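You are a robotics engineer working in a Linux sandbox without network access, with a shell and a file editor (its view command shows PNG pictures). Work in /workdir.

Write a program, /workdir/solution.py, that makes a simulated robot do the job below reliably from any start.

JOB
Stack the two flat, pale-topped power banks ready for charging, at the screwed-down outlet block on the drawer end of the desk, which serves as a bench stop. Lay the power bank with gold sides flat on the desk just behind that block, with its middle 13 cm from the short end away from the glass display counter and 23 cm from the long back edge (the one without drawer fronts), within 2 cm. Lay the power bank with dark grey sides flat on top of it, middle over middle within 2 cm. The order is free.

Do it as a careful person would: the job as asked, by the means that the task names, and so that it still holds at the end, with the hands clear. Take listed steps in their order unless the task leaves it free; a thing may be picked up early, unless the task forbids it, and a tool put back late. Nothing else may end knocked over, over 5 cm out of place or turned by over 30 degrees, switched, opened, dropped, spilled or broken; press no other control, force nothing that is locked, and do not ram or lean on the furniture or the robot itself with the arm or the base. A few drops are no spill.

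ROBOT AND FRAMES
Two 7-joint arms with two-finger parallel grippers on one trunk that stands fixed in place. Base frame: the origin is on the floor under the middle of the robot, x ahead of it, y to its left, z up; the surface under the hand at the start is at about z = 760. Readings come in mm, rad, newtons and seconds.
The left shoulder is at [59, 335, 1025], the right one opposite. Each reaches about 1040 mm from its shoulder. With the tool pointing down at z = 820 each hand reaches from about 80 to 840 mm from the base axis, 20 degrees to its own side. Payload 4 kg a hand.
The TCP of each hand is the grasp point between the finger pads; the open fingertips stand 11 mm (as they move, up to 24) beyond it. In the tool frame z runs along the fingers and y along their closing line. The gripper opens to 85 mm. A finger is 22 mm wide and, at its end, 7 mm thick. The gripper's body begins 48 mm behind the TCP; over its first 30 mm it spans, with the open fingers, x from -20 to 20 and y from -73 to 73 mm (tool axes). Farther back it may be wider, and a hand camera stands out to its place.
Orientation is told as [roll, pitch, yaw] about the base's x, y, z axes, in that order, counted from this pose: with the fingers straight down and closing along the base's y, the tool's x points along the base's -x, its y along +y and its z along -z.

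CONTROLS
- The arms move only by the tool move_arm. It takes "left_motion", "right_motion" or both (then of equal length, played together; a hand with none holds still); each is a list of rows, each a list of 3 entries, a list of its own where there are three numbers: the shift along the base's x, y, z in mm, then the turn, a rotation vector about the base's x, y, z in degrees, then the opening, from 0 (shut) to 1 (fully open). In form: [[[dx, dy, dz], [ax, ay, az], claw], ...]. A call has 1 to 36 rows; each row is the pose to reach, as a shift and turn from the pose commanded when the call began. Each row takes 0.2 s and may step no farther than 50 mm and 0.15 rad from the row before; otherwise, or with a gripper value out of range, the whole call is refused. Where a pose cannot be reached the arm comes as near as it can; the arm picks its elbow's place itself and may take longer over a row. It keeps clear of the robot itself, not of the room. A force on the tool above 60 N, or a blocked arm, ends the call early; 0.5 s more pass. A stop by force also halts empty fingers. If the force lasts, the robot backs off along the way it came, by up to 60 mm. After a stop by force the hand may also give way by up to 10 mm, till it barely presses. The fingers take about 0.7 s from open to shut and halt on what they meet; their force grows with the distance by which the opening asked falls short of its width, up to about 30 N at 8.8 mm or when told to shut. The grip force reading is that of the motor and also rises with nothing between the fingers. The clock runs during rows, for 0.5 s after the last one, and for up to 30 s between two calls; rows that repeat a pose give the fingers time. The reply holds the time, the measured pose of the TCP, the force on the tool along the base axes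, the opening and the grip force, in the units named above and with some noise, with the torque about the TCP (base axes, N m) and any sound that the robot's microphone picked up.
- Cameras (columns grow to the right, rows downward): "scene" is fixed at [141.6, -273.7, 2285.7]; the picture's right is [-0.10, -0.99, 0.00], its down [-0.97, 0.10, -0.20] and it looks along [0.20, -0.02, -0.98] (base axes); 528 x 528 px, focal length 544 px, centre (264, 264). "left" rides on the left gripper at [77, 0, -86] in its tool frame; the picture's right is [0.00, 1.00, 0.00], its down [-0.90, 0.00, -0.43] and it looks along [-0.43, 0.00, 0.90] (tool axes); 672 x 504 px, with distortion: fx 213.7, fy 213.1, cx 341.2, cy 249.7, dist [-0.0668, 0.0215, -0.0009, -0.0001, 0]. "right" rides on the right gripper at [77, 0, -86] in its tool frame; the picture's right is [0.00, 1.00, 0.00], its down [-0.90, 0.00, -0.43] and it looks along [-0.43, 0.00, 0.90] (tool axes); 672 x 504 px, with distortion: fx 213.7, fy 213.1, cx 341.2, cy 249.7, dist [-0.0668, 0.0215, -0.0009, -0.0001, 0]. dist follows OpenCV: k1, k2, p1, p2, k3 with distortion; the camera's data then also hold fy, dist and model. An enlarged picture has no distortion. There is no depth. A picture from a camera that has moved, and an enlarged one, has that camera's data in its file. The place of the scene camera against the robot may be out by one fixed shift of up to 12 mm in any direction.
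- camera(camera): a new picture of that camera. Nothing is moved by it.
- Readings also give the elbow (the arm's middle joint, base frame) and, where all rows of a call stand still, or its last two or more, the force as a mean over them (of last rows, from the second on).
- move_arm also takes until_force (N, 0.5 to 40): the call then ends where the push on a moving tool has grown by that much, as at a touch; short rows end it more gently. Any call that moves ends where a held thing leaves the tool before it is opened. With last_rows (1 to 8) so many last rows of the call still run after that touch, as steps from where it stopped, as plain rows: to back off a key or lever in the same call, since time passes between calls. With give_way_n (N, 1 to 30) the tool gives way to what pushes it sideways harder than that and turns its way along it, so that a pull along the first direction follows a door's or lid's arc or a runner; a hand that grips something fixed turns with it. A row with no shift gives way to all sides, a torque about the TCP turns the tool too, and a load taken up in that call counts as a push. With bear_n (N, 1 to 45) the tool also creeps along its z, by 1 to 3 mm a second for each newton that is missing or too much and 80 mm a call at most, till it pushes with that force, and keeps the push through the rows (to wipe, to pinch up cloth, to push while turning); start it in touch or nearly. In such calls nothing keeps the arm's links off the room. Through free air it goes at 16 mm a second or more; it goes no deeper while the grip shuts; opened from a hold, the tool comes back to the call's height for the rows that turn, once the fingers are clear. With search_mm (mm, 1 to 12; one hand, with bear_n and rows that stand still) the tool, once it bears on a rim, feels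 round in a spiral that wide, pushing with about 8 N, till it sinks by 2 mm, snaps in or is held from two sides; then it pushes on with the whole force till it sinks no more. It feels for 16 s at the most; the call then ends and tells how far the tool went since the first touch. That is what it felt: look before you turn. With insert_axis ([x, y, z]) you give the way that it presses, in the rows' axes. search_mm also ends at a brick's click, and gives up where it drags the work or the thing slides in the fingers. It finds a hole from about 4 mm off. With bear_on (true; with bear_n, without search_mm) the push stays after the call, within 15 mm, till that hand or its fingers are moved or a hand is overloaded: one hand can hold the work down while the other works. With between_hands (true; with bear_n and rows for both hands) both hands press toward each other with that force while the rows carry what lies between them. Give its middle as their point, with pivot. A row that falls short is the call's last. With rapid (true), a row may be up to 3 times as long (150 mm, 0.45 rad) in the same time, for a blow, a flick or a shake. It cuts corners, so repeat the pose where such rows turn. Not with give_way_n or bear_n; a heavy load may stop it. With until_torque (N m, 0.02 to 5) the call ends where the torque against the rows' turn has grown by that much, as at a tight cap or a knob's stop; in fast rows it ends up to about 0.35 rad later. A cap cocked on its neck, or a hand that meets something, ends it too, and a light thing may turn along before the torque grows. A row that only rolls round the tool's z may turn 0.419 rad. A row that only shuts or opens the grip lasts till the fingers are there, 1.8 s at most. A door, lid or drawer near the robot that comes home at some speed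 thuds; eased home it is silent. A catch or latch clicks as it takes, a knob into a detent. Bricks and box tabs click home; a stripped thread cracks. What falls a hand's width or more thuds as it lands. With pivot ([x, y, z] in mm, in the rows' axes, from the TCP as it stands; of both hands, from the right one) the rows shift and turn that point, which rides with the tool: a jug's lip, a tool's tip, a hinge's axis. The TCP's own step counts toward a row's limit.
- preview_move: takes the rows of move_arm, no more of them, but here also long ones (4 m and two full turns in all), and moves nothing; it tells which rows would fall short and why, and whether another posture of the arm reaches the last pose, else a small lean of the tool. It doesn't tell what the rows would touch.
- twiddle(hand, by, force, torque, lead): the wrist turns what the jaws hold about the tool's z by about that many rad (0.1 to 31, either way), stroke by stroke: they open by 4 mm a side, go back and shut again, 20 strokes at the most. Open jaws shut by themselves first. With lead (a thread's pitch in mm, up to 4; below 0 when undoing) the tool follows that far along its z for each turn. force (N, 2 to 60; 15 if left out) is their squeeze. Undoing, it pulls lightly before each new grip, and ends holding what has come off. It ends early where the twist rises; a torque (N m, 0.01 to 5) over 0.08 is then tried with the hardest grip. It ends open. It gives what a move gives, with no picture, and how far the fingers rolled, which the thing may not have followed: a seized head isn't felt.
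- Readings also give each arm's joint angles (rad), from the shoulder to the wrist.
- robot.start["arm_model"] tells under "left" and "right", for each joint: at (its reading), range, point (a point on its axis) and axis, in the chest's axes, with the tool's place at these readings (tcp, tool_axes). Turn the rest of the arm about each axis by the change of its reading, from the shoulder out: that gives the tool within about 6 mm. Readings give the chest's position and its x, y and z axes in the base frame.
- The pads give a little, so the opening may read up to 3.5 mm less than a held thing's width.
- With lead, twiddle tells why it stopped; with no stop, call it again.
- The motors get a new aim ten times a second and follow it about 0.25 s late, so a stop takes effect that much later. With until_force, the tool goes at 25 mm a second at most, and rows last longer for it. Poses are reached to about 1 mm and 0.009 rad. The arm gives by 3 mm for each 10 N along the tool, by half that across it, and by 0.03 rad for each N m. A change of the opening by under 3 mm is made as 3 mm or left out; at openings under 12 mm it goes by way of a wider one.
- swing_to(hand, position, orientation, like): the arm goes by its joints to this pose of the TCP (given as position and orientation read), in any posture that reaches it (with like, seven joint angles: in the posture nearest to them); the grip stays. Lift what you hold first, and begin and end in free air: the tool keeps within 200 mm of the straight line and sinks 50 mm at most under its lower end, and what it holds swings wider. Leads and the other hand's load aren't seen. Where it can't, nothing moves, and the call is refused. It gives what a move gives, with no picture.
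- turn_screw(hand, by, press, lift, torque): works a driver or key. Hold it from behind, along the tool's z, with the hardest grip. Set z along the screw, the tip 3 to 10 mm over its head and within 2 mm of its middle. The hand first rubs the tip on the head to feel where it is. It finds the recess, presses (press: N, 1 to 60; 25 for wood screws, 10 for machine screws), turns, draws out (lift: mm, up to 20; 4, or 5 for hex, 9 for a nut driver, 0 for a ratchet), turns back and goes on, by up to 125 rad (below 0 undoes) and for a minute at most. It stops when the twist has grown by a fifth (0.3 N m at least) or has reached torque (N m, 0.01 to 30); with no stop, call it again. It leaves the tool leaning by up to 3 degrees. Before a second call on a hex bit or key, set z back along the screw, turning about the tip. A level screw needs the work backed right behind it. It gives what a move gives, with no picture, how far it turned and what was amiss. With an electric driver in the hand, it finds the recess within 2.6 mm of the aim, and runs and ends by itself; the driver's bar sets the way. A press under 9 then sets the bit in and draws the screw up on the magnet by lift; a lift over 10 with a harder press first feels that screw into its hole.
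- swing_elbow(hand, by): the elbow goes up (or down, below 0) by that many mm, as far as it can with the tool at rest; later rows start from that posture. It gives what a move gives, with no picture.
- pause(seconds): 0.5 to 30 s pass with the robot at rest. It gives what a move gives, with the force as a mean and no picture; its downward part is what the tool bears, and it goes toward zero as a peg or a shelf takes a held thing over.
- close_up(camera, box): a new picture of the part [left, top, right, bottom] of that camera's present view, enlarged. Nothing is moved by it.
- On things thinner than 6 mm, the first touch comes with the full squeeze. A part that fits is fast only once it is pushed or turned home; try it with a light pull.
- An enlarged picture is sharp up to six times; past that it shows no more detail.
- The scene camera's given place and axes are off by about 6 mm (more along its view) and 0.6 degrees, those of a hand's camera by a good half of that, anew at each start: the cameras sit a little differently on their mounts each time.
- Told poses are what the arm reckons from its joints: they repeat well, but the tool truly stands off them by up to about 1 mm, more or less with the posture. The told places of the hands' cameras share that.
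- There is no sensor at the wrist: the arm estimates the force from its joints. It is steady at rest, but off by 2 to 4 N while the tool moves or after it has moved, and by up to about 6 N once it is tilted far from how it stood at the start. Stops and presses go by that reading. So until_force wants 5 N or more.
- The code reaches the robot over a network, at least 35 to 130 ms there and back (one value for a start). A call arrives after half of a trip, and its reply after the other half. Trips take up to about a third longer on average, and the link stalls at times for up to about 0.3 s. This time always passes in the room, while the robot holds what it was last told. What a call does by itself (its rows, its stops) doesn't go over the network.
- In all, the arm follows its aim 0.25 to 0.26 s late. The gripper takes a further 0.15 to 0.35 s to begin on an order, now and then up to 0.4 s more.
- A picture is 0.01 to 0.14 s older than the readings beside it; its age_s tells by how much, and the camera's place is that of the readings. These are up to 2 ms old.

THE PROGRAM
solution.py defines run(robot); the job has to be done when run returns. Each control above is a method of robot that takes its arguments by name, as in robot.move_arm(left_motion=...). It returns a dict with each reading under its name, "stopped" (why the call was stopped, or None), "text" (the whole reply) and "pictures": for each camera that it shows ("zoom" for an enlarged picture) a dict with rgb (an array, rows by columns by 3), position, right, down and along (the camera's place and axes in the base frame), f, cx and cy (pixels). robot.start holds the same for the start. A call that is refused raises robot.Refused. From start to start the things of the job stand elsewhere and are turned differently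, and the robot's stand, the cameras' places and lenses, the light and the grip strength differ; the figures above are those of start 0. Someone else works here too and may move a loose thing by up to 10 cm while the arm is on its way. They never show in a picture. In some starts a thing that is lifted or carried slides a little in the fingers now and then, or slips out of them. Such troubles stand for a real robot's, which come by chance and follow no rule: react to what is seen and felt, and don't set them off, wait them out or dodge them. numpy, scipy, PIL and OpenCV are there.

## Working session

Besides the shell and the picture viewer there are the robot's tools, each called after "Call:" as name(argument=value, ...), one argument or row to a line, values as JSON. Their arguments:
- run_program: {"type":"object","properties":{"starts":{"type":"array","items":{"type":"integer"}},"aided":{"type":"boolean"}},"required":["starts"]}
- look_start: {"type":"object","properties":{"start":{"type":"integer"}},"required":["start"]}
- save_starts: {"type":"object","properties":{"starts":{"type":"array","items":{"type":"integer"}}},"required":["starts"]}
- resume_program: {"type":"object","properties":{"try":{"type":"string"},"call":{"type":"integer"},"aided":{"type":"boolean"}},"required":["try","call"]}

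Start 0 reads:
clock: 0.0
left_position: [499.4, 214.0, 1026.3]
left_orientation: [0.001, 0.0, 0.0]
left_wrist_force: [0.0, 0.0, 0.0]
left_torque: [0.0, 0.0, 0.0]
left_opening: 85.1
left_grasp_force: 0.0
left_joint angles: [-0.218, 0.464, -0.742, 1.449, 0.316, 1.349, 2.604]
left_elbow: [239.0, 377.0, 1403.1]
right_position: [572.4, -256.3, 964.1]
right_orientation: [0.0, -0.002, -0.002]
right_wrist_force: [0.0, 0.0, 0.0]
right_torque: [0.0, 0.0, 0.0]
right_opening: 85.1
right_grasp_force: 0.2
right_joint angles: [-0.391, 0.794, -1.073, 1.34, 0.691, 1.398, 2.478]
right_elbow: [331.1, -450.8, 1324.0]
chest position: [0.0, 0.0, 1024.8]
chest axes: [[1.0, -0.0002, 0.0], [0.0002, 1.0, 0.0], [0.0, 0.0, 1.0]]
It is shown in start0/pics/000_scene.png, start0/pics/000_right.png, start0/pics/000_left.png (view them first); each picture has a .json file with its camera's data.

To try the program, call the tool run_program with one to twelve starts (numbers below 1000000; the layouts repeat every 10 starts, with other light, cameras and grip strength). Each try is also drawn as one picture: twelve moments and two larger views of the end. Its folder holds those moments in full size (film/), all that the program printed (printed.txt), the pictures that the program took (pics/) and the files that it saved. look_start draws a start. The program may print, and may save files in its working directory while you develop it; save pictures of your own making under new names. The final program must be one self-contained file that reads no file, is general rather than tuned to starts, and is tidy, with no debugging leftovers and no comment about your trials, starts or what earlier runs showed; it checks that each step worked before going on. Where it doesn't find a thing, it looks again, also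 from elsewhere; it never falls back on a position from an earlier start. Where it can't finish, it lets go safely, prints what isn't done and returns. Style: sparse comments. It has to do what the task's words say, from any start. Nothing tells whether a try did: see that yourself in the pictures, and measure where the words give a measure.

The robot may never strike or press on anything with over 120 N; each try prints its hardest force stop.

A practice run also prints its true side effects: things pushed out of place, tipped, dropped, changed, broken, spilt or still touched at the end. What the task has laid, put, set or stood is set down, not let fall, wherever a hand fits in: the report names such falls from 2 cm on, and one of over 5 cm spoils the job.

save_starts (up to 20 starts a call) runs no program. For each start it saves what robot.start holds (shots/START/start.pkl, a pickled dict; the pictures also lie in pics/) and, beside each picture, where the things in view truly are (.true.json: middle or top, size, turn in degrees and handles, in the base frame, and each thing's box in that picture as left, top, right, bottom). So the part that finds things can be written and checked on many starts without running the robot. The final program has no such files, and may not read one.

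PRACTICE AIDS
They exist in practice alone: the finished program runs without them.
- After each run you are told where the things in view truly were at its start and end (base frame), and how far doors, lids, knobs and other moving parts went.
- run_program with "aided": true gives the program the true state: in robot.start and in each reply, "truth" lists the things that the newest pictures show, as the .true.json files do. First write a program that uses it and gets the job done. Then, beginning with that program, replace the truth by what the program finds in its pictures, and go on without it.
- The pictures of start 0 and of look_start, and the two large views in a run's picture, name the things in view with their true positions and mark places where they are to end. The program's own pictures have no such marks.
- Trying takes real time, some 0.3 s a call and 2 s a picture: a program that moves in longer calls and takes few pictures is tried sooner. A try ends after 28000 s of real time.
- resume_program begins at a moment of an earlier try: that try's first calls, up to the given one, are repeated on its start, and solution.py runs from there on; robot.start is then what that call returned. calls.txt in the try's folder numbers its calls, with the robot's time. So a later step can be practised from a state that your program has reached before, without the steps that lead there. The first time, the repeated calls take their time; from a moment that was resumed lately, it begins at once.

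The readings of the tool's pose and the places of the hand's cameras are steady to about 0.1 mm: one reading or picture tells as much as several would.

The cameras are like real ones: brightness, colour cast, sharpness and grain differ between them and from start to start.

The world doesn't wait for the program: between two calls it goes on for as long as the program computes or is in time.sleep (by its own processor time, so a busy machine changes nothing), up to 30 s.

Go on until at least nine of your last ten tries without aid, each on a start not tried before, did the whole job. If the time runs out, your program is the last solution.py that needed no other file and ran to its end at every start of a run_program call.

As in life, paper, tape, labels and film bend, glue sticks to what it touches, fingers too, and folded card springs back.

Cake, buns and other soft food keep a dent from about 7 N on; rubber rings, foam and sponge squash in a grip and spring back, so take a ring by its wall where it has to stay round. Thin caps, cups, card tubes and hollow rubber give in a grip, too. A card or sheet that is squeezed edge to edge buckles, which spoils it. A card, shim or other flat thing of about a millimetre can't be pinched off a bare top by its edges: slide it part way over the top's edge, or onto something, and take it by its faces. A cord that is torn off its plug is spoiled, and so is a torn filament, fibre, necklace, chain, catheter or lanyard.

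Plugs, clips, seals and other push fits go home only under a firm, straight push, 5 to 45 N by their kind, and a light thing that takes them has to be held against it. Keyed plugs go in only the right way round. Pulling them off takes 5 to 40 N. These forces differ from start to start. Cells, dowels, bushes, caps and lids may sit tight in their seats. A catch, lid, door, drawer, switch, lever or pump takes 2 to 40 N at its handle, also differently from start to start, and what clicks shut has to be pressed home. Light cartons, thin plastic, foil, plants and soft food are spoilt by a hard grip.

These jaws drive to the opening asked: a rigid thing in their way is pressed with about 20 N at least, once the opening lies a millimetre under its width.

```bash
cd /workdir; ls -laR . | head -50; cat start0/pics/*.json
```

```text
.:
total 16
drwxr-xr-x  4 agent agent 4096 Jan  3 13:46 .
drwxr-xr-x 22 root  root  4096 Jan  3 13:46 ..
drwxr-xr-x  2 agent agent 4096 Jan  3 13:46 pics
drwxr-xr-x  3 agent agent 4096 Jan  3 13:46 start0

./pics:
total 8
drwxr-xr-x 2 agent agent 4096 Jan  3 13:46 .
drwxr-xr-x 4 agent agent 4096 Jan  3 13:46 ..

./start0:
total 12
drwxr-xr-x 3 agent agent 4096 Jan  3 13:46 .
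drwxr-xr-x 4 agent agent 4096 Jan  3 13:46 ..
drwxr-xr-x 2 agent agent 4096 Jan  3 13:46 pics

./start0/pics:
total 1404
drwxr-xr-x 2 agent agent   4096 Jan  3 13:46 .
drwxr-xr-x 3 agent agent   4096 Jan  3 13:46 ..
-rw-r--r-- 1 agent agent    275 Jan  1  1970 000_left.json
-rw-r--r-- 1 agent agent 496267 Jan  1  1970 000_left.png
-rw-r--r-- 1 agent agent    274 Jan  1  1970 000_right.json
-rw-r--r-- 1 agent agent 498175 Jan  1  1970 000_right.png
-rw-r--r-- 1 agent agent    196 Jan  1  1970 000_scene.json
-rw-r--r-- 1 agent agent 415102 Jan  1  1970 000_scene.png
{"position": [423.1, 214.2, 1113.5], "right": [-0.0002, 1.0, -0.0002], "down": [0.9033, 0.0003, 0.4289], "along": [0.4289, -0.0001, -0.9033], "f": 213.7, "cx": 341.2, "cy": 249.7, "fy": 213.1, "dist": [-0.0668, 0.0215, -0.0009, -0.0001, 0], "model": "radial", "age_s": 0.095}{"position": [495.2, -257.4, 1049.1], "right": [0.0009, 1.0, -0.0004], "down": [0.903, -0.0007, 0.4296], "along": [0.4296, -0.0008, -0.903], "f": 213.7, "cx": 341.2, "cy": 249.7, "fy": 213.1, "dist": [-0.0668, 0.0215, -0.0009, -0.0001, 0], "model": "radial", "age_s": 0.101}{"position": [141.6, -273.7, 2285.7], "right": [-0.1013, -0.9949, 0.0], "down": [-0.9739, 0.0992, -0.204], "along": [0.2029, -0.0207, -0.979], "f": 544.5, "cx": 264.0, "cy": 264.0, "age_s": 0.106}
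```

View /workdir/start0/pics/000_scene.png

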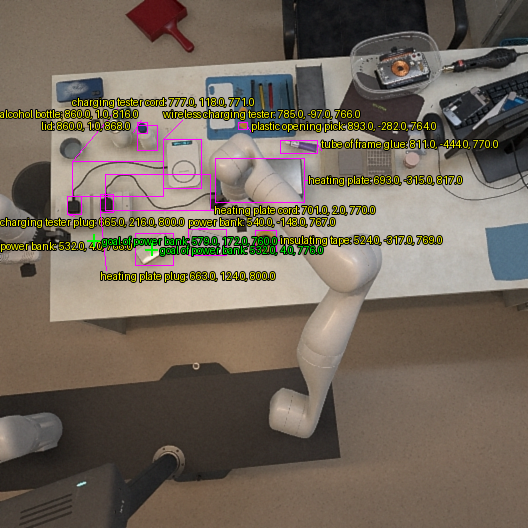

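View /workdir/start0/pics/000_right.png

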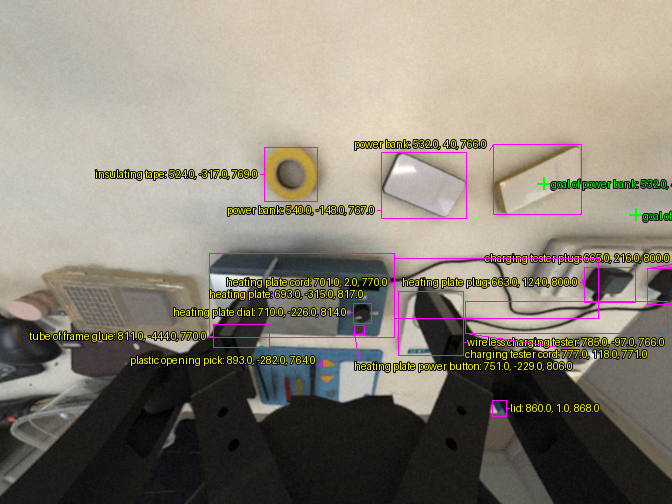

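View /workdir/start0/pics/000_left.png

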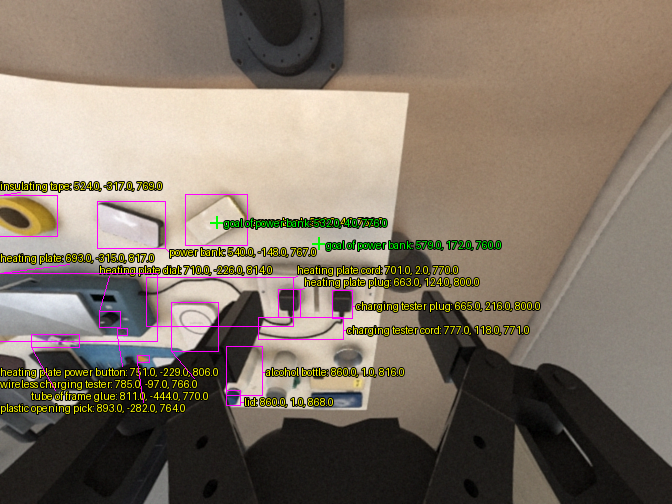

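Call:
save_starts(
  starts=[0,1,2,3,4,5,6,7,8,9,10,11,12,13,14,15,16,17,18,19],
)

```text
shots/0: start.pkl, pics/000_scene.true.json, pics/000_right.true.json, pics/000_left.true.json
shots/1: start.pkl, pics/000_scene.true.json, pics/000_right.true.json, pics/000_left.true.json
shots/2: start.pkl, pics/000_scene.true.json, pics/000_right.true.json, pics/000_left.true.json
shots/3: start.pkl, pics/000_scene.true.json, pics/000_right.true.json, pics/000_left.true.json
shots/4: start.pkl, pics/000_scene.true.json, pics/000_right.true.json, pics/000_left.true.json
shots/5: start.pkl, pics/000_scene.true.json, pics/000_right.true.json, pics/000_left.true.json
shots/6: start.pkl, pics/000_scene.true.json, pics/000_right.true.json, pics/000_left.true.json
shots/7: start.pkl, pics/000_scene.true.json, pics/000_right.true.json, pics/000_left.true.json
shots/8: start.pkl, pics/000_scene.true.json, pics/000_right.true.json, pics/000_left.true.json
shots/9: start.pkl, pics/000_scene.true.json, pics/000_right.true.json, pics/000_left.true.json
shots/10: start.pkl, pics/000_scene.true.json, pics/000_right.true.json, pics/000_left.true.json
shots/11: start.pkl, pics/000_scene.true.json, pics/000_right.true.json, pics/000_left.true.json
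shots/12: start.pkl, pics/000_scene.true.json, pics/000_right.true.json, pics/000_left.true.json
shots/13: start.pkl, pics/000_scene.true.json, pics/000_right.true.json, pics/000_left.true.json
shots/14: start.pkl, pics/000_scene.true.json, pics/000_right.true.json, pics/000_left.true.json
shots/15: start.pkl, pics/000_scene.true.json, pics/000_right.true.json, pics/000_left.true.json
shots/16: start.pkl, pics/000_scene.true.json, pics/000_right.true.json, pics/000_left.true.json
shots/17: start.pkl, pics/000_scene.true.json, pics/000_right.true.json, pics/000_left.true.json
shots/18: start.pkl, pics/000_scene.true.json, pics/000_right.true.json, pics/000_left.true.json
shots/19: start.pkl, pics/000_scene.true.json, pics/000_right.true.json, pics/000_left.true.json
```

```bash
cd /workdir; ls -R shots | head -40; nproc; python3 -c "import cv2,scipy,numpy;print(cv2.__version__,scipy.__version__,numpy.__version__)"; pip list 2>/dev/null | head -50
```

```text
shots:
0
1
10
11
12
13
14
15
16
17
18
19
2
3
4
5
6
7
8
9

shots/0:
pics
start.pkl

shots/0/pics:
000_left.json
000_left.png
000_left.true.json
000_right.json
000_right.png
000_right.true.json
000_scene.json
000_scene.png
000_scene.true.json

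shots/1:
pics
start.pkl
2
4.12.0 1.16.1 2.3.5
```

```bash
cd /workdir; cat shots/0/pics/000_scene.true.json; echo; python3 -c "
import pickle
s=pickle.load(open('shots/0/start.pkl','rb'))
for k,v in s.items():
    if k=='pictures':
        for c,p in v.items(): print(c,{a:(b if a!='rgb' else b.shape) for a,b in p.items()})
    else: print(k,repr(v)[:3000])
"
python3 -c "
import cv2,numpy as np
for n,rg in (('a',range(0,6)),('b',range(6,12))):
    ims=[cv2.imread(f'shots/{i}/pics/000_scene.png') for i in rg]
    cv2.imwrite(f'/tmp/m{n}.png',np.vstack([np.hstack(ims[:3]),np.hstack(ims[3:])]))
"
```

```text
{"time_s": 0.0, "things": [{"name": "power bank", "centre": [532.0, 4.0, 766.0], "size": [100.0, 50.0, 13.0], "yaw": 119.0, "tilt": 0, "foot_top_z": [760.0, 773.0], "box": [135, 233, 173, 265]}, {"name": "desk's far strip", "top": [472.0, -366.0, 760.0], "size": [1160.0, 250.0], "yaw": 89.0}, {"name": "power bank", "centre": [540.0, -148.0, 767.0], "size": [100.0, 54.0, 14.0], "yaw": 69.0, "tilt": 0, "foot_top_z": [760.0, 774.0], "box": [188, 229, 226, 255]}, {"name": "heating plate dial", "centre": [710.0, -226.0, 814.0], "handles": [[710.0, -226.0, 815.0]], "moves": "turns", "axis": [0.0, 0.0, -1.0], "pivot": [710.0, -226.0, 810.0], "now": 0.0, "shut_open": [0.0, 210.0]}, {"name": "insulating tape", "centre": [524.0, -317.0, 769.0], "size": [62.0, 62.0, 19.0], "yaw": 89.0, "tilt": 0, "foot_top_z": [760.0, 779.0], "box": [255, 230, 276, 253]}, {"name": "heating plate", "centre": [693.0, -315.0, 817.0], "size": [250.0, 141.0, 113.0], "yaw": 87.0, "tilt": 0, "foot_top_z": [760.0, 873.0], "box": [215, 158, 304, 202]}, {"name": "heating plate power button", "centre": [751.0, -229.0, 806.0], "handles": [[751.0, -229.0, 807.0]], "moves": "slides", "axis": [0.0, 0.0, -1.0],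 "now": -0.0, "shut_open": [0.0, 2.0]}, {"name": "charging tester plug", "centre": [665.0, 216.0, 800.0], "size": [34.0, 36.0, 43.0], "yaw": 89.0, "tilt": 0, "foot_top_z": [778.0, 821.0], "box": [67, 196, 81, 214]}, {"name": "heating plate plug", "centre": [663.0, 124.0, 800.0], "size": [34.0, 36.0, 43.0], "yaw": 89.0, "tilt": 0, "foot_top_z": [778.0, 821.0], "box": [100, 194, 113, 212]}, {"name": "wireless charging tester", "centre": [785.0, -97.0, 766.0], "size": [95.0, 150.0, 12.0], "yaw": 90.0, "tilt": 0, "foot_top_z": [760.0, 772.0], "box": [163, 139, 201, 188]}, {"name": "heating plate cord", "centre": [701.0, 2.0, 770.0], "corners": [[681.0, -174.0, 774.0], [681.0, -174.0, 774.0], [765.0, 97.0, 766.0], [693.0, 123.0, 811.0]], "top_z": 813.0, "box": [105, 174, 210, 210]}, {"name": "tube of frame glue", "centre": [811.0, -444.0, 770.0], "size": [112.0, 28.0, 18.0], "yaw": 77.0, "tilt": 9, "foot_top_z": [752.0, 788.0], "box": [280, 140, 317, 153]}, {"name": "plastic opening pick", "centre": [893.0, -282.0, 764.0], "size": [23.0, 27.0, 1.0], "yaw": -13.0, "tilt": 0, "foot_top_z": [763.0, 764.0], "box": [238, 122, 247, 129]}, {"name": "charging tester cord", "centre": [777.0, 118.0, 771.0], "corners": [[695.0, 215.0, 811.0], [778.0, -35.0, 766.0], [778.0, -35.0, 766.0], [769.0, 196.0, 764.0]], "top_z": 813.0, "box": [72, 161, 163, 196]}, {"name": "lid", "centre": [860.0, 1.0, 868.0], "size": [26.0, 26.0, 16.0], "yaw": 79.0, "tilt": 0, "foot_top_z": [860.0, 876.0], "box": [137, 122, 147, 133]}, {"name": "alcohol bottle", "centre": [860.0, 1.0, 816.0], "size": [44.0, 44.0, 113.0], "yaw": 79.0, "tilt": 0, "foot_top_z": [760.0, 873.0], "box": [137, 125, 157, 150]}]}
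stopped None
text 'clock: 0.0\nleft_position: [499.4, 214.0, 1026.3]\nleft_orientation: [0.001, 0.0, 0.0]\nleft_wrist_force: [0.0, 0.0, 0.0]\nleft_torque: [0.0, 0.0, 0.0]\nleft_opening: 85.1\nleft_grasp_force: 0.0\nleft_joint angles: [-0.218, 0.464, -0.742, 1.449, 0.316, 1.349, 2.604]\nleft_elbow: [239.0, 377.0, 1403.1]\nright_position: [572.4, -256.3, 964.1]\nright_orientation: [0.0, -0.002, -0.002]\nright_wrist_force: [0.0, 0.0, 0.0]\nright_torque: [0.0, 0.0, 0.0]\nright_opening: 85.1\nright_grasp_force: 0.2\nright_joint angles: [-0.391, 0.794, -1.073, 1.34, 0.691, 1.398, 2.478]\nright_elbow: [331.1, -450.8, 1324.0]\nchest position: [0.0, 0.0, 1024.8]\nchest axes: [[1.0, -0.0002, 0.0], [0.0002, 1.0, 0.0], [0.0, 0.0, 1.0]]'
clock 0.0
left_position [499.4, 214.0, 1026.3]
left_orientation [0.001, 0.0, 0.0]
left_wrist_force [0.0, 0.0, 0.0]
left_torque [0.0, 0.0, 0.0]
left_opening 85.1
left_grasp_force 0.0
left_joint angles [-0.218, 0.464, -0.742, 1.449, 0.316, 1.349, 2.604]
left_elbow [239.0, 377.0, 1403.1]
right_position [572.4, -256.3, 964.1]
right_orientation [0.0, -0.002, -0.002]
right_wrist_force [0.0, 0.0, 0.0]
right_torque [0.0, 0.0, 0.0]
right_opening 85.1
right_grasp_force 0.2
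right_joint angles [-0.391, 0.794, -1.073, 1.34, 0.691, 1.398, 2.478]
right_elbow [331.1, -450.8, 1324.0]
chest position [0.0, 0.0, 1024.8]
chest axes [[1.0, -0.0002, 0.0], [0.0002, 1.0, 0.0], [0.0, 0.0, 1.0]]
scene {'position': array([ 141.6, -273.7, 2285.7]), 'right': array([-0.1013, -0.9949,  0.    ]), 'down': array([-0.9739,  0.0992, -0.204 ]), 'along': array([ 0.2029, -0.0207, -0.979 ]), 'f': 544.5, 'cx': 264.0, 'cy': 264.0, 'age_s': 0.106, 'rgb': (528, 528, 3)}
right {'position': array([ 495.2, -257.4, 1049.1]), 'right': array([ 9.e-04,  1.e+00, -4.e-04]), 'down': array([ 9.030e-01, -7.000e-04,  4.296e-01]), 'along': array([ 4.296e-01, -8.000e-04, -9.030e-01]), 'f': 213.7, 'cx': 341.2, 'cy': 249.7, 'fy': 213.1, 'dist': array([-0.0668,  0.0215, -0.0009, -0.0001,  0.    ]), 'model': 'radial', 'age_s': 0.101, 'rgb': (504, 672, 3)}
left {'position': array([ 423.1,  214.2, 1113.5]), 'right': array([-2.e-04,  1.e+00, -2.e-04]), 'down': array([9.033e-01, 3.000e-04, 4.289e-01]), 'along': array([ 4.289e-01, -1.000e-04, -9.033e-01]), 'f': 213.7, 'cx': 341.2, 'cy': 249.7, 'fy': 213.1, 'dist': array([-0.0668,  0.0215, -0.0009, -0.0001,  0.    ]), 'model': 'radial', 'age_s': 0.095, 'rgb': (504, 672, 3)}
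arm_model {'left': {'at': [-0.21904, 0.46478, -0.74089, 1.44845, 0.31503, 1.34949, 2.60421], 'range': [[-3.05433, 3.05433], [-2.19911, 2.19911], [-3.05433, 3.05433], [0.03491, 2.53073], [-3.05433, 3.05433], [-2.04204, 2.04204], [-3.05433, 3.05433]], 'point': [[60.0, 330.0, -128.4], [58.8, 335.2, 0.0], [149.5, 362.0, 188.1], [238.8, 377.0, 378.0], [410.7, 267.4, 334.3], [499.4, 214.3, 311.1], [499.4, 214.1, 143.6]], 'axis': [[0.0, 0.0, -1.0], [-0.2172, 0.9761, 0.0], [0.4376, 0.0974, 0.8939], [0.4287, 0.8513, -0.3026], [0.8379, -0.4999, -0.2191], [0.5123, 0.8588, -0.0002], [0.0002, -0.0004, -1.0]], 'slides': [False, False, False, False, False, False, False], 'tcp': [499.4, 214.0, 1.6], 'tool_axes': [[-1.0, 0.0004, -0.0002], [0.0004, 1.0, -0.0004], [0.0002, -0.0004, -1.0]]}, 'right': {'at': [-0.39043, 0.79447, -1.07285, 1.34111, 0.69098, 1.39714, 2.47819], 'range': [[-3.05433, 3.05433], [-2.19911, 2.19911], [-3.05433, 3.05433], [0.03491, 2.53073], [-3.05433, 3.05433], [-2.04204, 2.04204], [-3.05433, 3.05433]], 'point': [[60.0, -330.0, -128.4], [58.0, -335.0, 0.0], [194.4, -398.0, 147.4], [330.7, -450.8, 298.8], [490.2, -320.3, 266.9], [572.4, -256.1, 248.6], [572.5, -256.0, 81.1]], 'axis': [[0.0, 0.0, 1.0], [0.3805, 0.9248, 0.0], [-0.6599, 0.2715, -0.7006], [-0.3875, 0.6759, 0.6269], [-0.7771, -0.6054, 0.1724], [-0.6147, 0.7888, -0.001], [-0.0009, 0.0006, 1.0]], 'slides': [False, False, False, False, False, False, False], 'tcp': [572.6, -256.1, -60.9], 'tool_axes': [[-1.0, 0.0013, -0.0009], [0.0013, 1.0, -0.0006], [0.0009, -0.0006, -1.0]]}}
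```

View /tmp/ma.png

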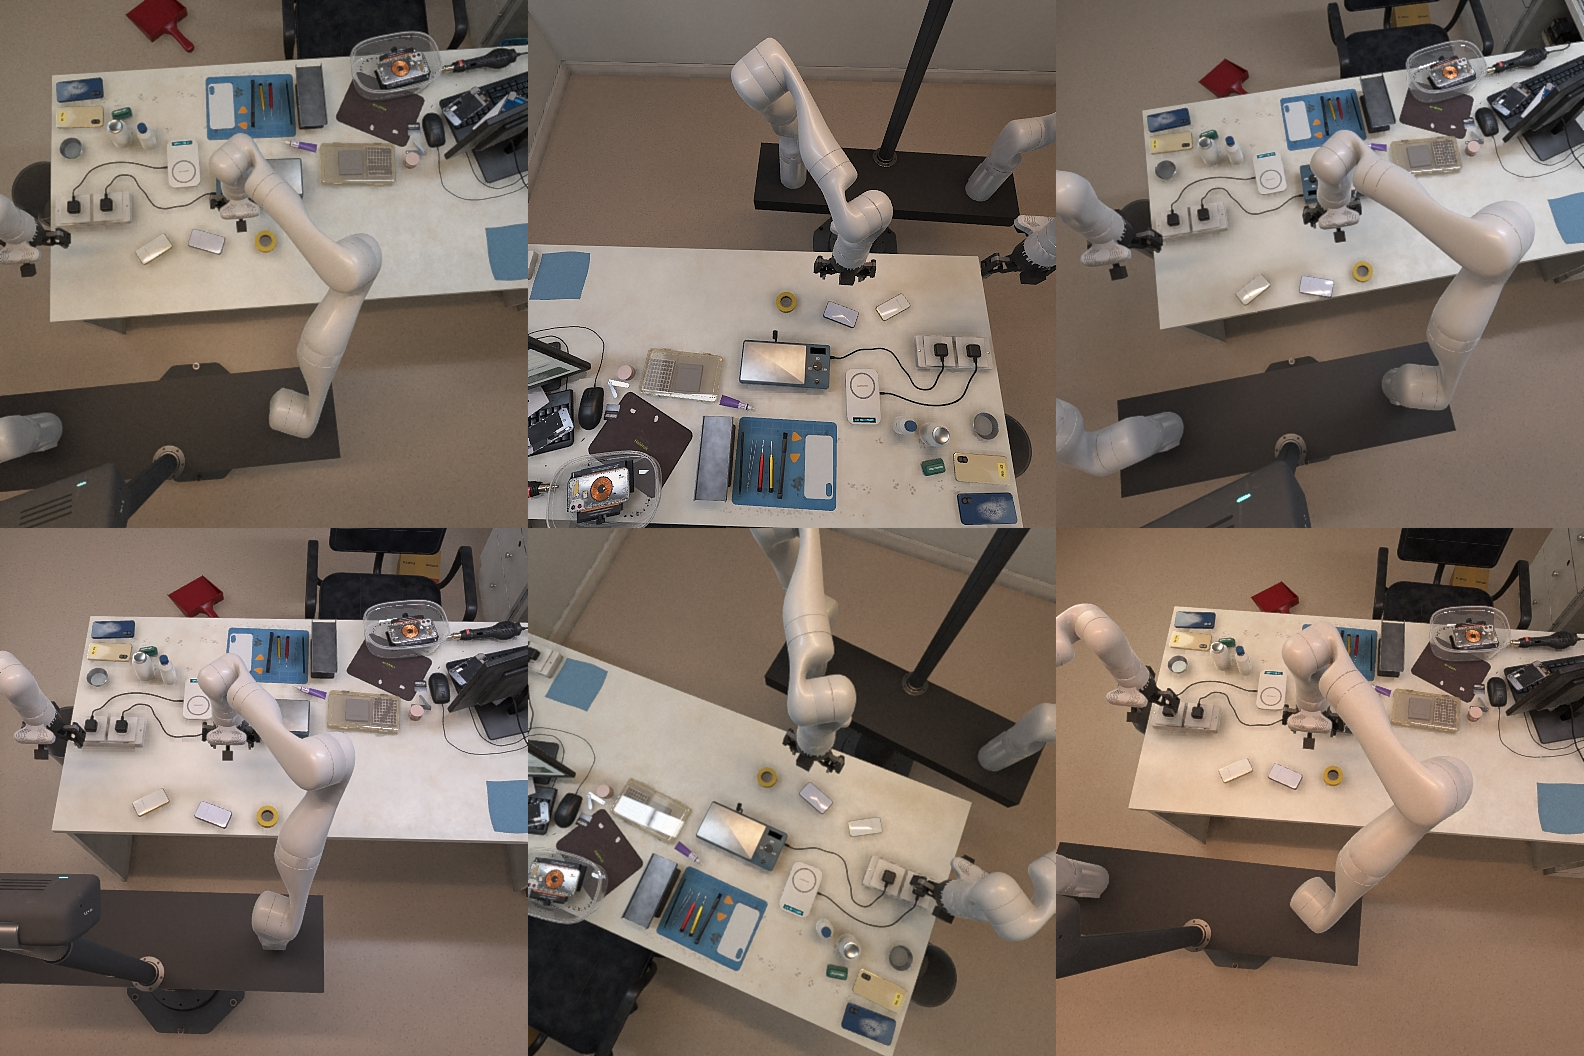

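View /tmp/mb.png

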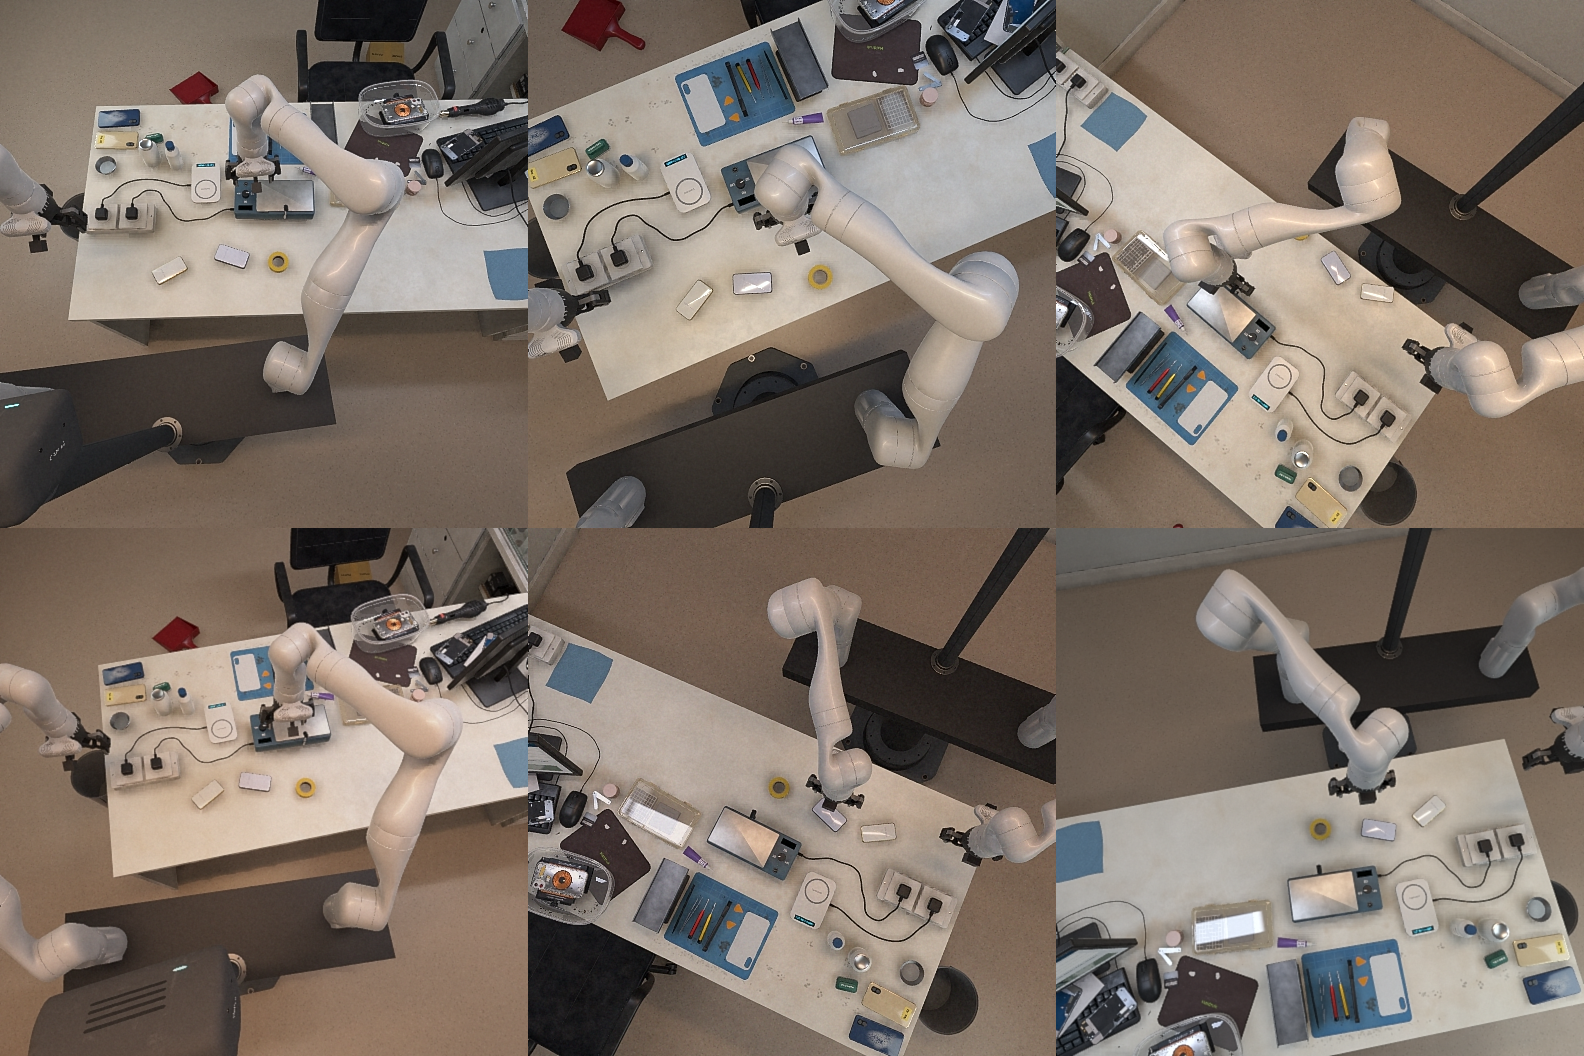

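```bash
cd /workdir; python3 -c "
import json,pickle,numpy as np
for i in range(20):
    T={}
    for c in ('scene','left','right'):
        for t in json.load(open(f'shots/{i}/pics/000_{c}.true.json'))['things']:
            T[(t['name'],tuple(t.get('centre',t.get('top'))))]=t
    s=pickle.load(open(f'shots/{i}/start.pkl','rb'))
    print(i,s['left_position'],s['right_position'],s['left_orientation'],s['right_orientation'],s['chest position'],s['pictures']['scene']['position'],s['pictures']['scene']['f'],s['pictures']['left']['f'],s['pictures']['right']['f'])
    for k,t in T.items():
        if k[0] in('power bank','insulating tape','charging tester plug','heating plate plug') or 'desk' in k[0]:
            print('    ',k,t['size'],t['yaw'],t.get('foot_top_z'))
"
python3 -c "
import cv2,numpy as np
for c in ('left','right'):
  for n,rg in (('a',range(0,6)),('b',range(6,12))):
    ims=[cv2.imread(f'shots/{i}/pics/000_{c}.png') for i in rg]
    cv2.imwrite(f'/tmp/m{c}{n}.png',np.vstack([np.hstack(ims[:3]),np.hstack(ims[3:])]))
"
```

```text
0 [499.4, 214.0, 1026.3] [572.4, -256.3, 964.1] [0.001, 0.0, 0.0] [0.0, -0.002, -0.002] [0.0, 0.0, 1024.8] [ 141.6 -273.7 2285.7] 544.5 213.7 213.7
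     ('power bank', (532.0, 4.0, 766.0)) [100.0, 50.0, 13.0] 119.0 [760.0, 773.0]
     ("desk's far strip", (472.0, -366.0, 760.0)) [1160.0, 250.0] 89.0 None
     ('power bank', (540.0, -148.0, 767.0)) [100.0, 54.0, 14.0] 69.0 [760.0, 774.0]
     ('insulating tape', (524.0, -317.0, 769.0)) [62.0, 62.0, 19.0] 89.0 [760.0, 779.0]
     ('charging tester plug', (665.0, 216.0, 800.0)) [34.0, 36.0, 43.0] 89.0 [778.0, 821.0]
     ('heating plate plug', (663.0, 124.0, 800.0)) [34.0, 36.0, 43.0] 89.0 [778.0, 821.0]
1 [500.5, 212.4, 1041.8] [515.3, -172.3, 991.5] [0.0, 0.0, 0.002] [-0.002, 0.0, 0.002] [-0.2, 0.1, 1024.8] [ 849.2 -270.6 1889.9] 378.2 213.7 213.7
     ('power bank', (522.0, 12.0, 766.0)) [100.0, 50.0, 13.0] 123.0 [760.0, 773.0]
     ("desk's far strip", (493.0, -368.0, 760.0)) [1160.0, 250.0] 93.0 None
     ('power bank', (557.0, -147.0, 767.0)) [100.0, 54.0, 14.0] 73.0 [760.0, 774.0]
     ('insulating tape', (533.0, -316.0, 769.0)) [62.0, 62.0, 19.0] 93.0 [760.0, 779.0]
     ('charging tester plug', (645.0, 226.0, 800.0)) [34.0, 36.0, 43.0] 93.0 [778.0, 821.0]
     ('heating plate plug', (649.0, 134.0, 800.0)) [34.0, 36.0, 43.0] 93.0 [778.0, 821.0]
2 [478.1, 258.1, 1044.4] [500.0, -212.1, 973.0] [0.0, 0.0, 0.0] [0.002, 0.0, 0.0] [0.1, -0.1, 1024.9] [ 113.5 -116.6 1949.5] 399.0 213.7 213.7
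     ('power bank', (406.0, 37.0, 766.0)) [100.0, 50.0, 13.0] 120.0 [760.0, 773.0]
     ("desk's far strip", (478.0, -346.0, 760.0)) [1160.0, 250.0] 90.0 None
     ('power bank', (380.0, -151.0, 767.0)) [100.0, 54.0, 14.0] 70.0 [760.0, 774.0]
     ('insulating tape', (401.0, -297.0, 769.0)) [62.0, 62.0, 19.0] 90.0 [760.0, 779.0]
     ('charging tester plug', (653.0, 242.0, 800.0)) [34.0, 36.0, 43.0] 90.0 [778.0, 821.0]
     ('heating plate plug', (654.0, 150.0, 800.0)) [34.0, 36.0, 43.0] 90.0 [778.0, 821.0]
3 [491.5, 231.7, 987.8] [501.4, -210.2, 983.3] [0.0, 0.0, 0.0] [0.0, -0.002, 0.0] [-0.1, -0.1, 1024.7] [-144.  -311.9 2248. ] 543.7 213.7 213.7
     ('power bank', (416.0, 37.0, 766.0)) [100.0, 50.0, 13.0] 120.0 [760.0, 773.0]
     ("desk's far strip", (461.0, -353.0, 760.0)) [1160.0, 250.0] 90.0 None
     ('power bank', (382.0, -147.0, 767.0)) [100.0, 54.0, 14.0] 70.0 [760.0, 774.0]
     ('charging tester plug', (641.0, 233.0, 800.0)) [34.0, 36.0, 43.0] 90.0 [778.0, 821.0]
     ('heating plate plug', (641.0, 141.0, 800.0)) [34.0, 36.0, 43.0] 90.0 [778.0, 821.0]
     ('insulating tape', (379.0, -303.0, 769.0)) [62.0, 62.0, 19.0] 90.0 [760.0, 779.0]
4 [567.8, 266.1, 965.9] [436.5, -143.7, 1051.9] [0.0, 0.0, 0.0] [0.0, 0.0, 0.0] [0.1, -0.1, 1024.7] [ 684.9  -56.8 1900.1] 370.1 213.7 213.7
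     ('power bank', (465.0, 69.0, 766.0)) [100.0, 50.0, 13.0] 127.0 [760.0, 773.0]
     ("desk's far strip", (449.0, -324.0, 760.0)) [1160.0, 250.0] 97.0 None
     ('power bank', (459.0, -105.0, 767.0)) [100.0, 54.0, 14.0] 77.0 [760.0, 774.0]
     ('charging tester plug', (558.0, 279.0, 800.0)) [34.0, 36.0, 43.0] 97.0 [778.0, 821.0]
     ('heating plate plug', (569.0, 188.0, 800.0)) [34.0, 36.0, 43.0] 97.0 [778.0, 821.0]
     ('insulating tape', (475.0, -271.0, 769.0)) [62.0, 62.0, 19.0] 97.0 [760.0, 779.0]
5 [521.3, 152.8, 976.0] [465.9, -280.4, 1052.2] [0.0, 0.0, 0.0] [0.002, -0.002, 0.0] [-0.0, 0.2, 1024.8] [  35.9 -336.6 1941.3] 395.1 213.7 213.7
     ('power bank', (440.0, -35.0, 766.0)) [100.0, 50.0, 13.0] 122.0 [760.0, 773.0]
     ("desk's far strip", (439.0, -391.0, 760.0)) [1160.0, 250.0] 92.0 None
     ('power bank', (436.0, -192.0, 767.0)) [100.0, 54.0, 14.0] 72.0 [760.0, 774.0]
     ('charging tester plug', (602.0, 200.0, 800.0)) [34.0, 36.0, 43.0] 92.0 [778.0, 821.0]
     ('heating plate plug', (604.0, 108.0, 800.0)) [34.0, 36.0, 43.0] 92.0 [778.0, 821.0]
     ('insulating tape', (454.0, -341.0, 769.0)) [62.0, 62.0, 19.0] 92.0 [760.0, 779.0]
6 [433.5, 154.0, 1048.4] [568.6, -313.1, 954.9] [0.002, 0.0, 0.0] [-0.002, 0.0, 0.002] [-0.1, -0.0, 1024.8] [   2.1 -266.4 1909.8] 397.0 213.7 213.7
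     ('power bank', (402.0, -37.0, 766.0)) [100.0, 50.0, 13.0] 115.0 [760.0, 773.0]
     ("desk's far strip", (358.0, -413.0, 760.0)) [1160.0, 250.0] 85.0 None
     ('power bank', (423.0, -228.0, 767.0)) [100.0, 54.0, 14.0] 65.0 [760.0, 774.0]
     ('insulating tape', (387.0, -366.0, 769.0)) [62.0, 62.0, 19.0] 85.0 [760.0, 779.0]
     ('charging tester plug', (594.0, 153.0, 800.0)) [34.0, 36.0, 43.0] 85.0 [778.0, 821.0]
     ('heating plate plug', (585.0, 61.0, 800.0)) [34.0, 36.0, 43.0] 85.0 [778.0, 821.0]
7 [513.4, 178.7, 1017.8] [561.6, -279.4, 966.2] [0.0, 0.0, 0.0] [0.0, 0.0, -0.002] [0.1, -0.1, 1024.7] [ 389.1 -229.6 1974.5] 462.6 213.7 213.7
     ('power bank', (470.0, 10.0, 766.0)) [100.0, 50.0, 13.0] 124.0 [760.0, 773.0]
     ("desk's far strip", (480.0, -359.0, 760.0)) [1160.0, 250.0] 94.0 None
     ('power bank', (462.0, -144.0, 767.0)) [100.0, 54.0, 14.0] 74.0 [760.0, 774.0]
     ('heating plate plug', (627.0, 145.0, 800.0)) [34.0, 36.0, 43.0] 94.0 [778.0, 821.0]
     ('charging tester plug', (621.0, 237.0, 800.0)) [34.0, 36.0, 43.0] 94.0 [778.0, 821.0]
     ('insulating tape', (420.0, -313.0, 769.0)) [62.0, 62.0, 19.0] 94.0 [760.0, 779.0]
8 [452.1, 83.8, 1058.5] [553.1, -407.3, 1007.7] [0.002, 0.0, -0.004] [0.0, 0.0, 0.0] [0.1, -0.1, 1024.7] [ 532.1 -156.3 1955.9] 387.4 213.7 213.7
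     ('power bank', (340.0, -75.0, 766.0)) [100.0, 50.0, 13.0] 118.0 [760.0, 773.0]
     ("desk's far strip", (419.0, -438.0, 760.0)) [1160.0, 250.0] 88.0 None
     ('power bank', (349.0, -223.0, 767.0)) [100.0, 54.0, 14.0] 68.0 [760.0, 774.0]
     ('heating plate plug', (620.0, 48.0, 800.0)) [34.0, 36.0, 43.0] 88.0 [778.0, 821.0]
     ('charging tester plug', (624.0, 140.0, 800.0)) [34.0, 36.0, 43.0] 88.0 [778.0, 821.0]
     ('insulating tape', (315.0, -383.0, 769.0)) [62.0, 62.0, 19.0] 88.0 [760.0, 779.0]
9 [552.4, 296.5, 971.3] [569.7, -246.4, 962.5] [0.0, 0.0, 0.0] [0.003, 0.002, -0.002] [0.0, 0.1, 1024.8] [  56.7 -111.7 1922. ] 385.4 213.7 213.7
     ('power bank', (460.0, 12.0, 766.0)) [100.0, 50.0, 13.0] 123.0 [760.0, 773.0]
     ("desk's far strip", (417.0, -347.0, 760.0)) [1160.0, 250.0] 93.0 None
     ('power bank', (480.0, -141.0, 767.0)) [100.0, 54.0, 14.0] 73.0 [760.0, 774.0]
     ('charging tester plug', (563.0, 248.0, 800.0)) [34.0, 36.0, 43.0] 93.0 [778.0, 821.0]
     ('heating plate plug', (569.0, 157.0, 800.0)) [34.0, 36.0, 43.0] 93.0 [778.0, 821.0]
     ('insulating tape', (436.0, -296.0, 769.0)) [62.0, 62.0, 19.0] 93.0 [760.0, 779.0]
10 [509.0, 192.7, 969.0] [519.2, -158.9, 975.8] [0.0, 0.0, 0.0] [0.0, 0.0, 0.002] [0.0, -0.1, 1024.9] [ 763.2 -166.7 2265.7] 511.8 213.7 213.7
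     ('power bank', (532.0, 4.0, 766.0)) [100.0, 50.0, 13.0] 119.0 [760.0, 773.0]
     ("desk's far strip", (472.0, -366.0, 760.0)) [1160.0, 250.0] 89.0 None
     ('power bank', (540.0, -148.0, 767.0)) [100.0, 54.0, 14.0] 69.0 [760.0, 774.0]
     ('charging tester plug', (665.0, 216.0, 800.0)) [34.0, 36.0, 43.0] 89.0 [778.0, 821.0]
     ('heating plate plug', (663.0, 124.0, 800.0)) [34.0, 36.0, 43.0] 89.0 [778.0, 821.0]
     ('insulating tape', (524.0, -317.0, 769.0)) [62.0, 62.0, 19.0] 89.0 [760.0, 779.0]
11 [485.8, 244.6, 1010.7] [498.8, -217.2, 1042.5] [0.0, 0.0, 0.004] [0.0, -0.002, -0.002] [-0.1, -0.1, 1024.8] [ 729.  -338.3 1948.3] 405.0 213.7 213.7
     ('power bank', (522.0, 12.0, 766.0)) [100.0, 50.0, 13.0] 123.0 [760.0, 773.0]
     ("desk's far strip", (493.0, -368.0, 760.0)) [1160.0, 250.0] 93.0 None
     ('power bank', (557.0, -147.0, 767.0)) [100.0, 54.0, 14.0] 73.0 [760.0, 774.0]
     ('charging tester plug', (645.0, 226.0, 800.0)) [34.0, 36.0, 43.0] 93.0 [778.0, 821.0]
     ('heating plate plug', (649.0, 134.0, 800.0)) [34.0, 36.0, 43.0] 93.0 [778.0, 821.0]
     ('insulating tape', (533.0, -316.0, 769.0)) [62.0, 62.0, 19.0] 93.0 [760.0, 779.0]
12 [543.4, 312.6, 981.6] [494.9, -224.4, 1011.9] [0.0, 0.0, 0.0] [0.0, -0.002, 0.002] [-0.0, 0.1, 1024.7] [ -59.5 -252.3 1939.7] 417.2 213.7 213.7
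     ('power bank', (406.0, 37.0, 766.0)) [100.0, 50.0, 13.0] 120.0 [760.0, 773.0]
     ("desk's far strip", (478.0, -346.0, 760.0)) [1160.0, 250.0] 90.0 None
     ('power bank', (380.0, -151.0, 767.0)) [100.0, 54.0, 14.0] 70.0 [760.0, 774.0]
     ('charging tester plug', (653.0, 242.0, 800.0)) [34.0, 36.0, 43.0] 90.0 [778.0, 821.0]
     ('heating plate plug', (654.0, 150.0, 800.0)) [34.0, 36.0, 43.0] 90.0 [778.0, 821.0]
     ('insulating tape', (401.0, -297.0, 769.0)) [62.0, 62.0, 19.0] 90.0 [760.0, 779.0]
13 [489.1, 236.3, 1024.3] [431.7, -158.6, 1055.1] [0.0, 0.0, 0.0] [0.0, -0.002, 0.0] [0.0, -0.0, 1024.9] [  29.  -221.  1932.9] 405.8 213.7 213.7
     ('power bank', (416.0, 37.0, 766.0)) [100.0, 50.0, 13.0] 120.0 [760.0, 773.0]
     ("desk's far strip", (461.0, -353.0, 760.0)) [1160.0, 250.0] 90.0 None
     ('power bank', (382.0, -147.0, 767.0)) [100.0, 54.0, 14.0] 70.0 [760.0, 774.0]
     ('charging tester plug', (641.0, 233.0, 800.0)) [34.0, 36.0, 43.0] 90.0 [778.0, 821.0]
     ('heating plate plug', (641.0, 141.0, 800.0)) [34.0, 36.0, 43.0] 90.0 [778.0, 821.0]
     ('insulating tape', (379.0, -303.0, 769.0)) [62.0, 62.0, 19.0] 90.0 [760.0, 779.0]
14 [469.7, 341.3, 1046.1] [525.7, -136.1, 996.6] [0.0, 0.0, 0.0] [0.0, 0.002, 0.002] [0.1, 0.1, 1024.8] [ 320.3 -112.4 1992.4] 424.5 213.7 213.7
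     ('power bank', (465.0, 69.0, 766.0)) [100.0, 50.0, 13.0] 127.0 [760.0, 773.0]
     ("desk's far strip", (449.0, -324.0, 760.0)) [1160.0, 250.0] 97.0 None
     ('power bank', (459.0, -105.0, 767.0)) [100.0, 54.0, 14.0] 77.0 [760.0, 774.0]
     ('charging tester plug', (558.0, 279.0, 800.0)) [34.0, 36.0, 43.0] 97.0 [778.0, 821.0]
     ('insulating tape', (475.0, -270.0, 769.0)) [62.0, 62.0, 19.0] 97.0 [760.0, 779.0]
     ('heating plate plug', (569.0, 188.0, 800.0)) [34.0, 36.0, 43.0] 97.0 [778.0, 821.0]
15 [445.6, 114.2, 1034.4] [503.5, -205.1, 1007.0] [0.0, 0.0, 0.0] [-0.001, -0.001, 0.0] [-0.1, -0.0, 1024.7] [  86.1 -111.5 1922.1] 502.5 213.7 213.7
     ('power bank', (440.0, -35.0, 766.0)) [100.0, 50.0, 13.0] 122.0 [760.0, 773.0]
     ("desk's far strip", (439.0, -391.0, 760.0)) [1160.0, 250.0] 92.0 None
     ('power bank', (436.0, -192.0, 767.0)) [100.0, 54.0, 14.0] 72.0 [760.0, 774.0]
     ('heating plate plug', (604.0, 108.0, 800.0)) [34.0, 36.0, 43.0] 92.0 [778.0, 821.0]
     ('insulating tape', (454.0, -341.0, 769.0)) [62.0, 62.0, 19.0] 92.0 [760.0, 779.0]
     ('charging tester plug', (602.0, 200.0, 800.0)) [34.0, 36.0, 43.0] 92.0 [778.0, 821.0]
16 [508.9, 191.0, 1021.1] [568.4, -369.7, 972.6] [-0.002, 0.0, 0.002] [0.0, 0.0, 0.002] [0.1, -0.1, 1024.8] [ 663.2 -232.8 1919. ] 380.0 213.7 213.7
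     ('power bank', (402.0, -37.0, 766.0)) [100.0, 50.0, 13.0] 115.0 [760.0, 773.0]
     ("desk's far strip", (358.0, -413.0, 760.0)) [1160.0, 250.0] 85.0 None
     ('power bank', (423.0, -228.0, 767.0)) [100.0, 54.0, 14.0] 65.0 [760.0, 774.0]
     ('charging tester plug', (594.0, 153.0, 800.0)) [34.0, 36.0, 43.0] 85.0 [778.0, 821.0]
     ('heating plate plug', (585.0, 61.0, 800.0)) [34.0, 36.0, 43.0] 85.0 [778.0, 821.0]
     ('insulating tape', (387.0, -366.0, 769.0)) [62.0, 62.0, 19.0] 85.0 [760.0, 779.0]
17 [508.8, 192.3, 962.7] [490.6, -233.6, 1026.7] [0.0, -0.002, 0.0] [0.002, 0.0, 0.0] [-0.1, 0.1, 1024.8] [ 616.1 -125.9 1938.5] 368.8 213.7 213.7
     ('power bank', (470.0, 10.0, 766.0)) [100.0, 50.0, 13.0] 124.0 [760.0, 773.0]
     ("desk's far strip", (480.0, -359.0, 760.0)) [1160.0, 250.0] 94.0 None
     ('power bank', (462.0, -144.0, 767.0)) [100.0, 54.0, 14.0] 74.0 [760.0, 774.0]
     ('charging tester plug', (621.0, 237.0, 800.0)) [34.0, 36.0, 43.0] 94.0 [778.0, 821.0]
     ('heating plate plug', (627.0, 145.0, 800.0)) [34.0, 36.0, 43.0] 94.0 [778.0, 821.0]
     ('insulating tape', (420.0, -313.0, 769.0)) [62.0, 62.0, 19.0] 94.0 [760.0, 779.0]
18 [524.1, 143.3, 984.8] [551.2, -299.8, 973.4] [0.0, 0.0, 0.0] [0.0, 0.0, -0.002] [-0.1, 0.2, 1024.7] [ -39.4 -259.6 1937.2] 406.5 213.7 213.7
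     ('power bank', (340.0, -75.0, 766.0)) [100.0, 50.0, 13.0] 118.0 [760.0, 773.0]
     ("desk's far strip", (419.0, -438.0, 760.0)) [1160.0, 250.0] 88.0 None
     ('power bank', (349.0, -223.0, 767.0)) [100.0, 54.0, 14.0] 68.0 [760.0, 774.0]
     ('charging tester plug', (624.0, 140.0, 800.0)) [34.0, 36.0, 43.0] 88.0 [778.0, 821.0]
     ('heating plate plug', (620.0, 48.0, 800.0)) [34.0, 36.0, 43.0] 88.0 [778.0, 821.0]
     ('insulating tape', (315.0, -383.0, 769.0)) [62.0, 62.0, 19.0] 88.0 [760.0, 779.0]
19 [497.5, 219.0, 988.3] [514.5, -174.9, 1011.7] [0.0, 0.0, 0.0] [0.0, -0.002, 0.0] [0.1, -0.0, 1024.7] [ -57.5 -238.  1888.3] 410.5 213.7 213.7
     ('power bank', (460.0, 12.0, 766.0)) [100.0, 50.0, 13.0] 123.0 [760.0, 773.0]
     ("desk's far strip", (417.0, -347.0, 760.0)) [1160.0, 250.0] 93.0 None
     ('power bank', (480.0, -141.0, 767.0)) [100.0, 54.0, 14.0] 73.0 [760.0, 774.0]
     ('charging tester plug', (563.0, 248.0, 800.0)) [34.0, 36.0, 43.0] 93.0 [778.0, 821.0]
     ('heating plate plug', (569.0, 157.0, 800.0)) [34.0, 36.0, 43.0] 93.0 [778.0, 821.0]
     ('insulating tape', (436.0, -296.0, 769.0)) [62.0, 62.0, 19.0] 93.0 [760.0, 779.0]
```

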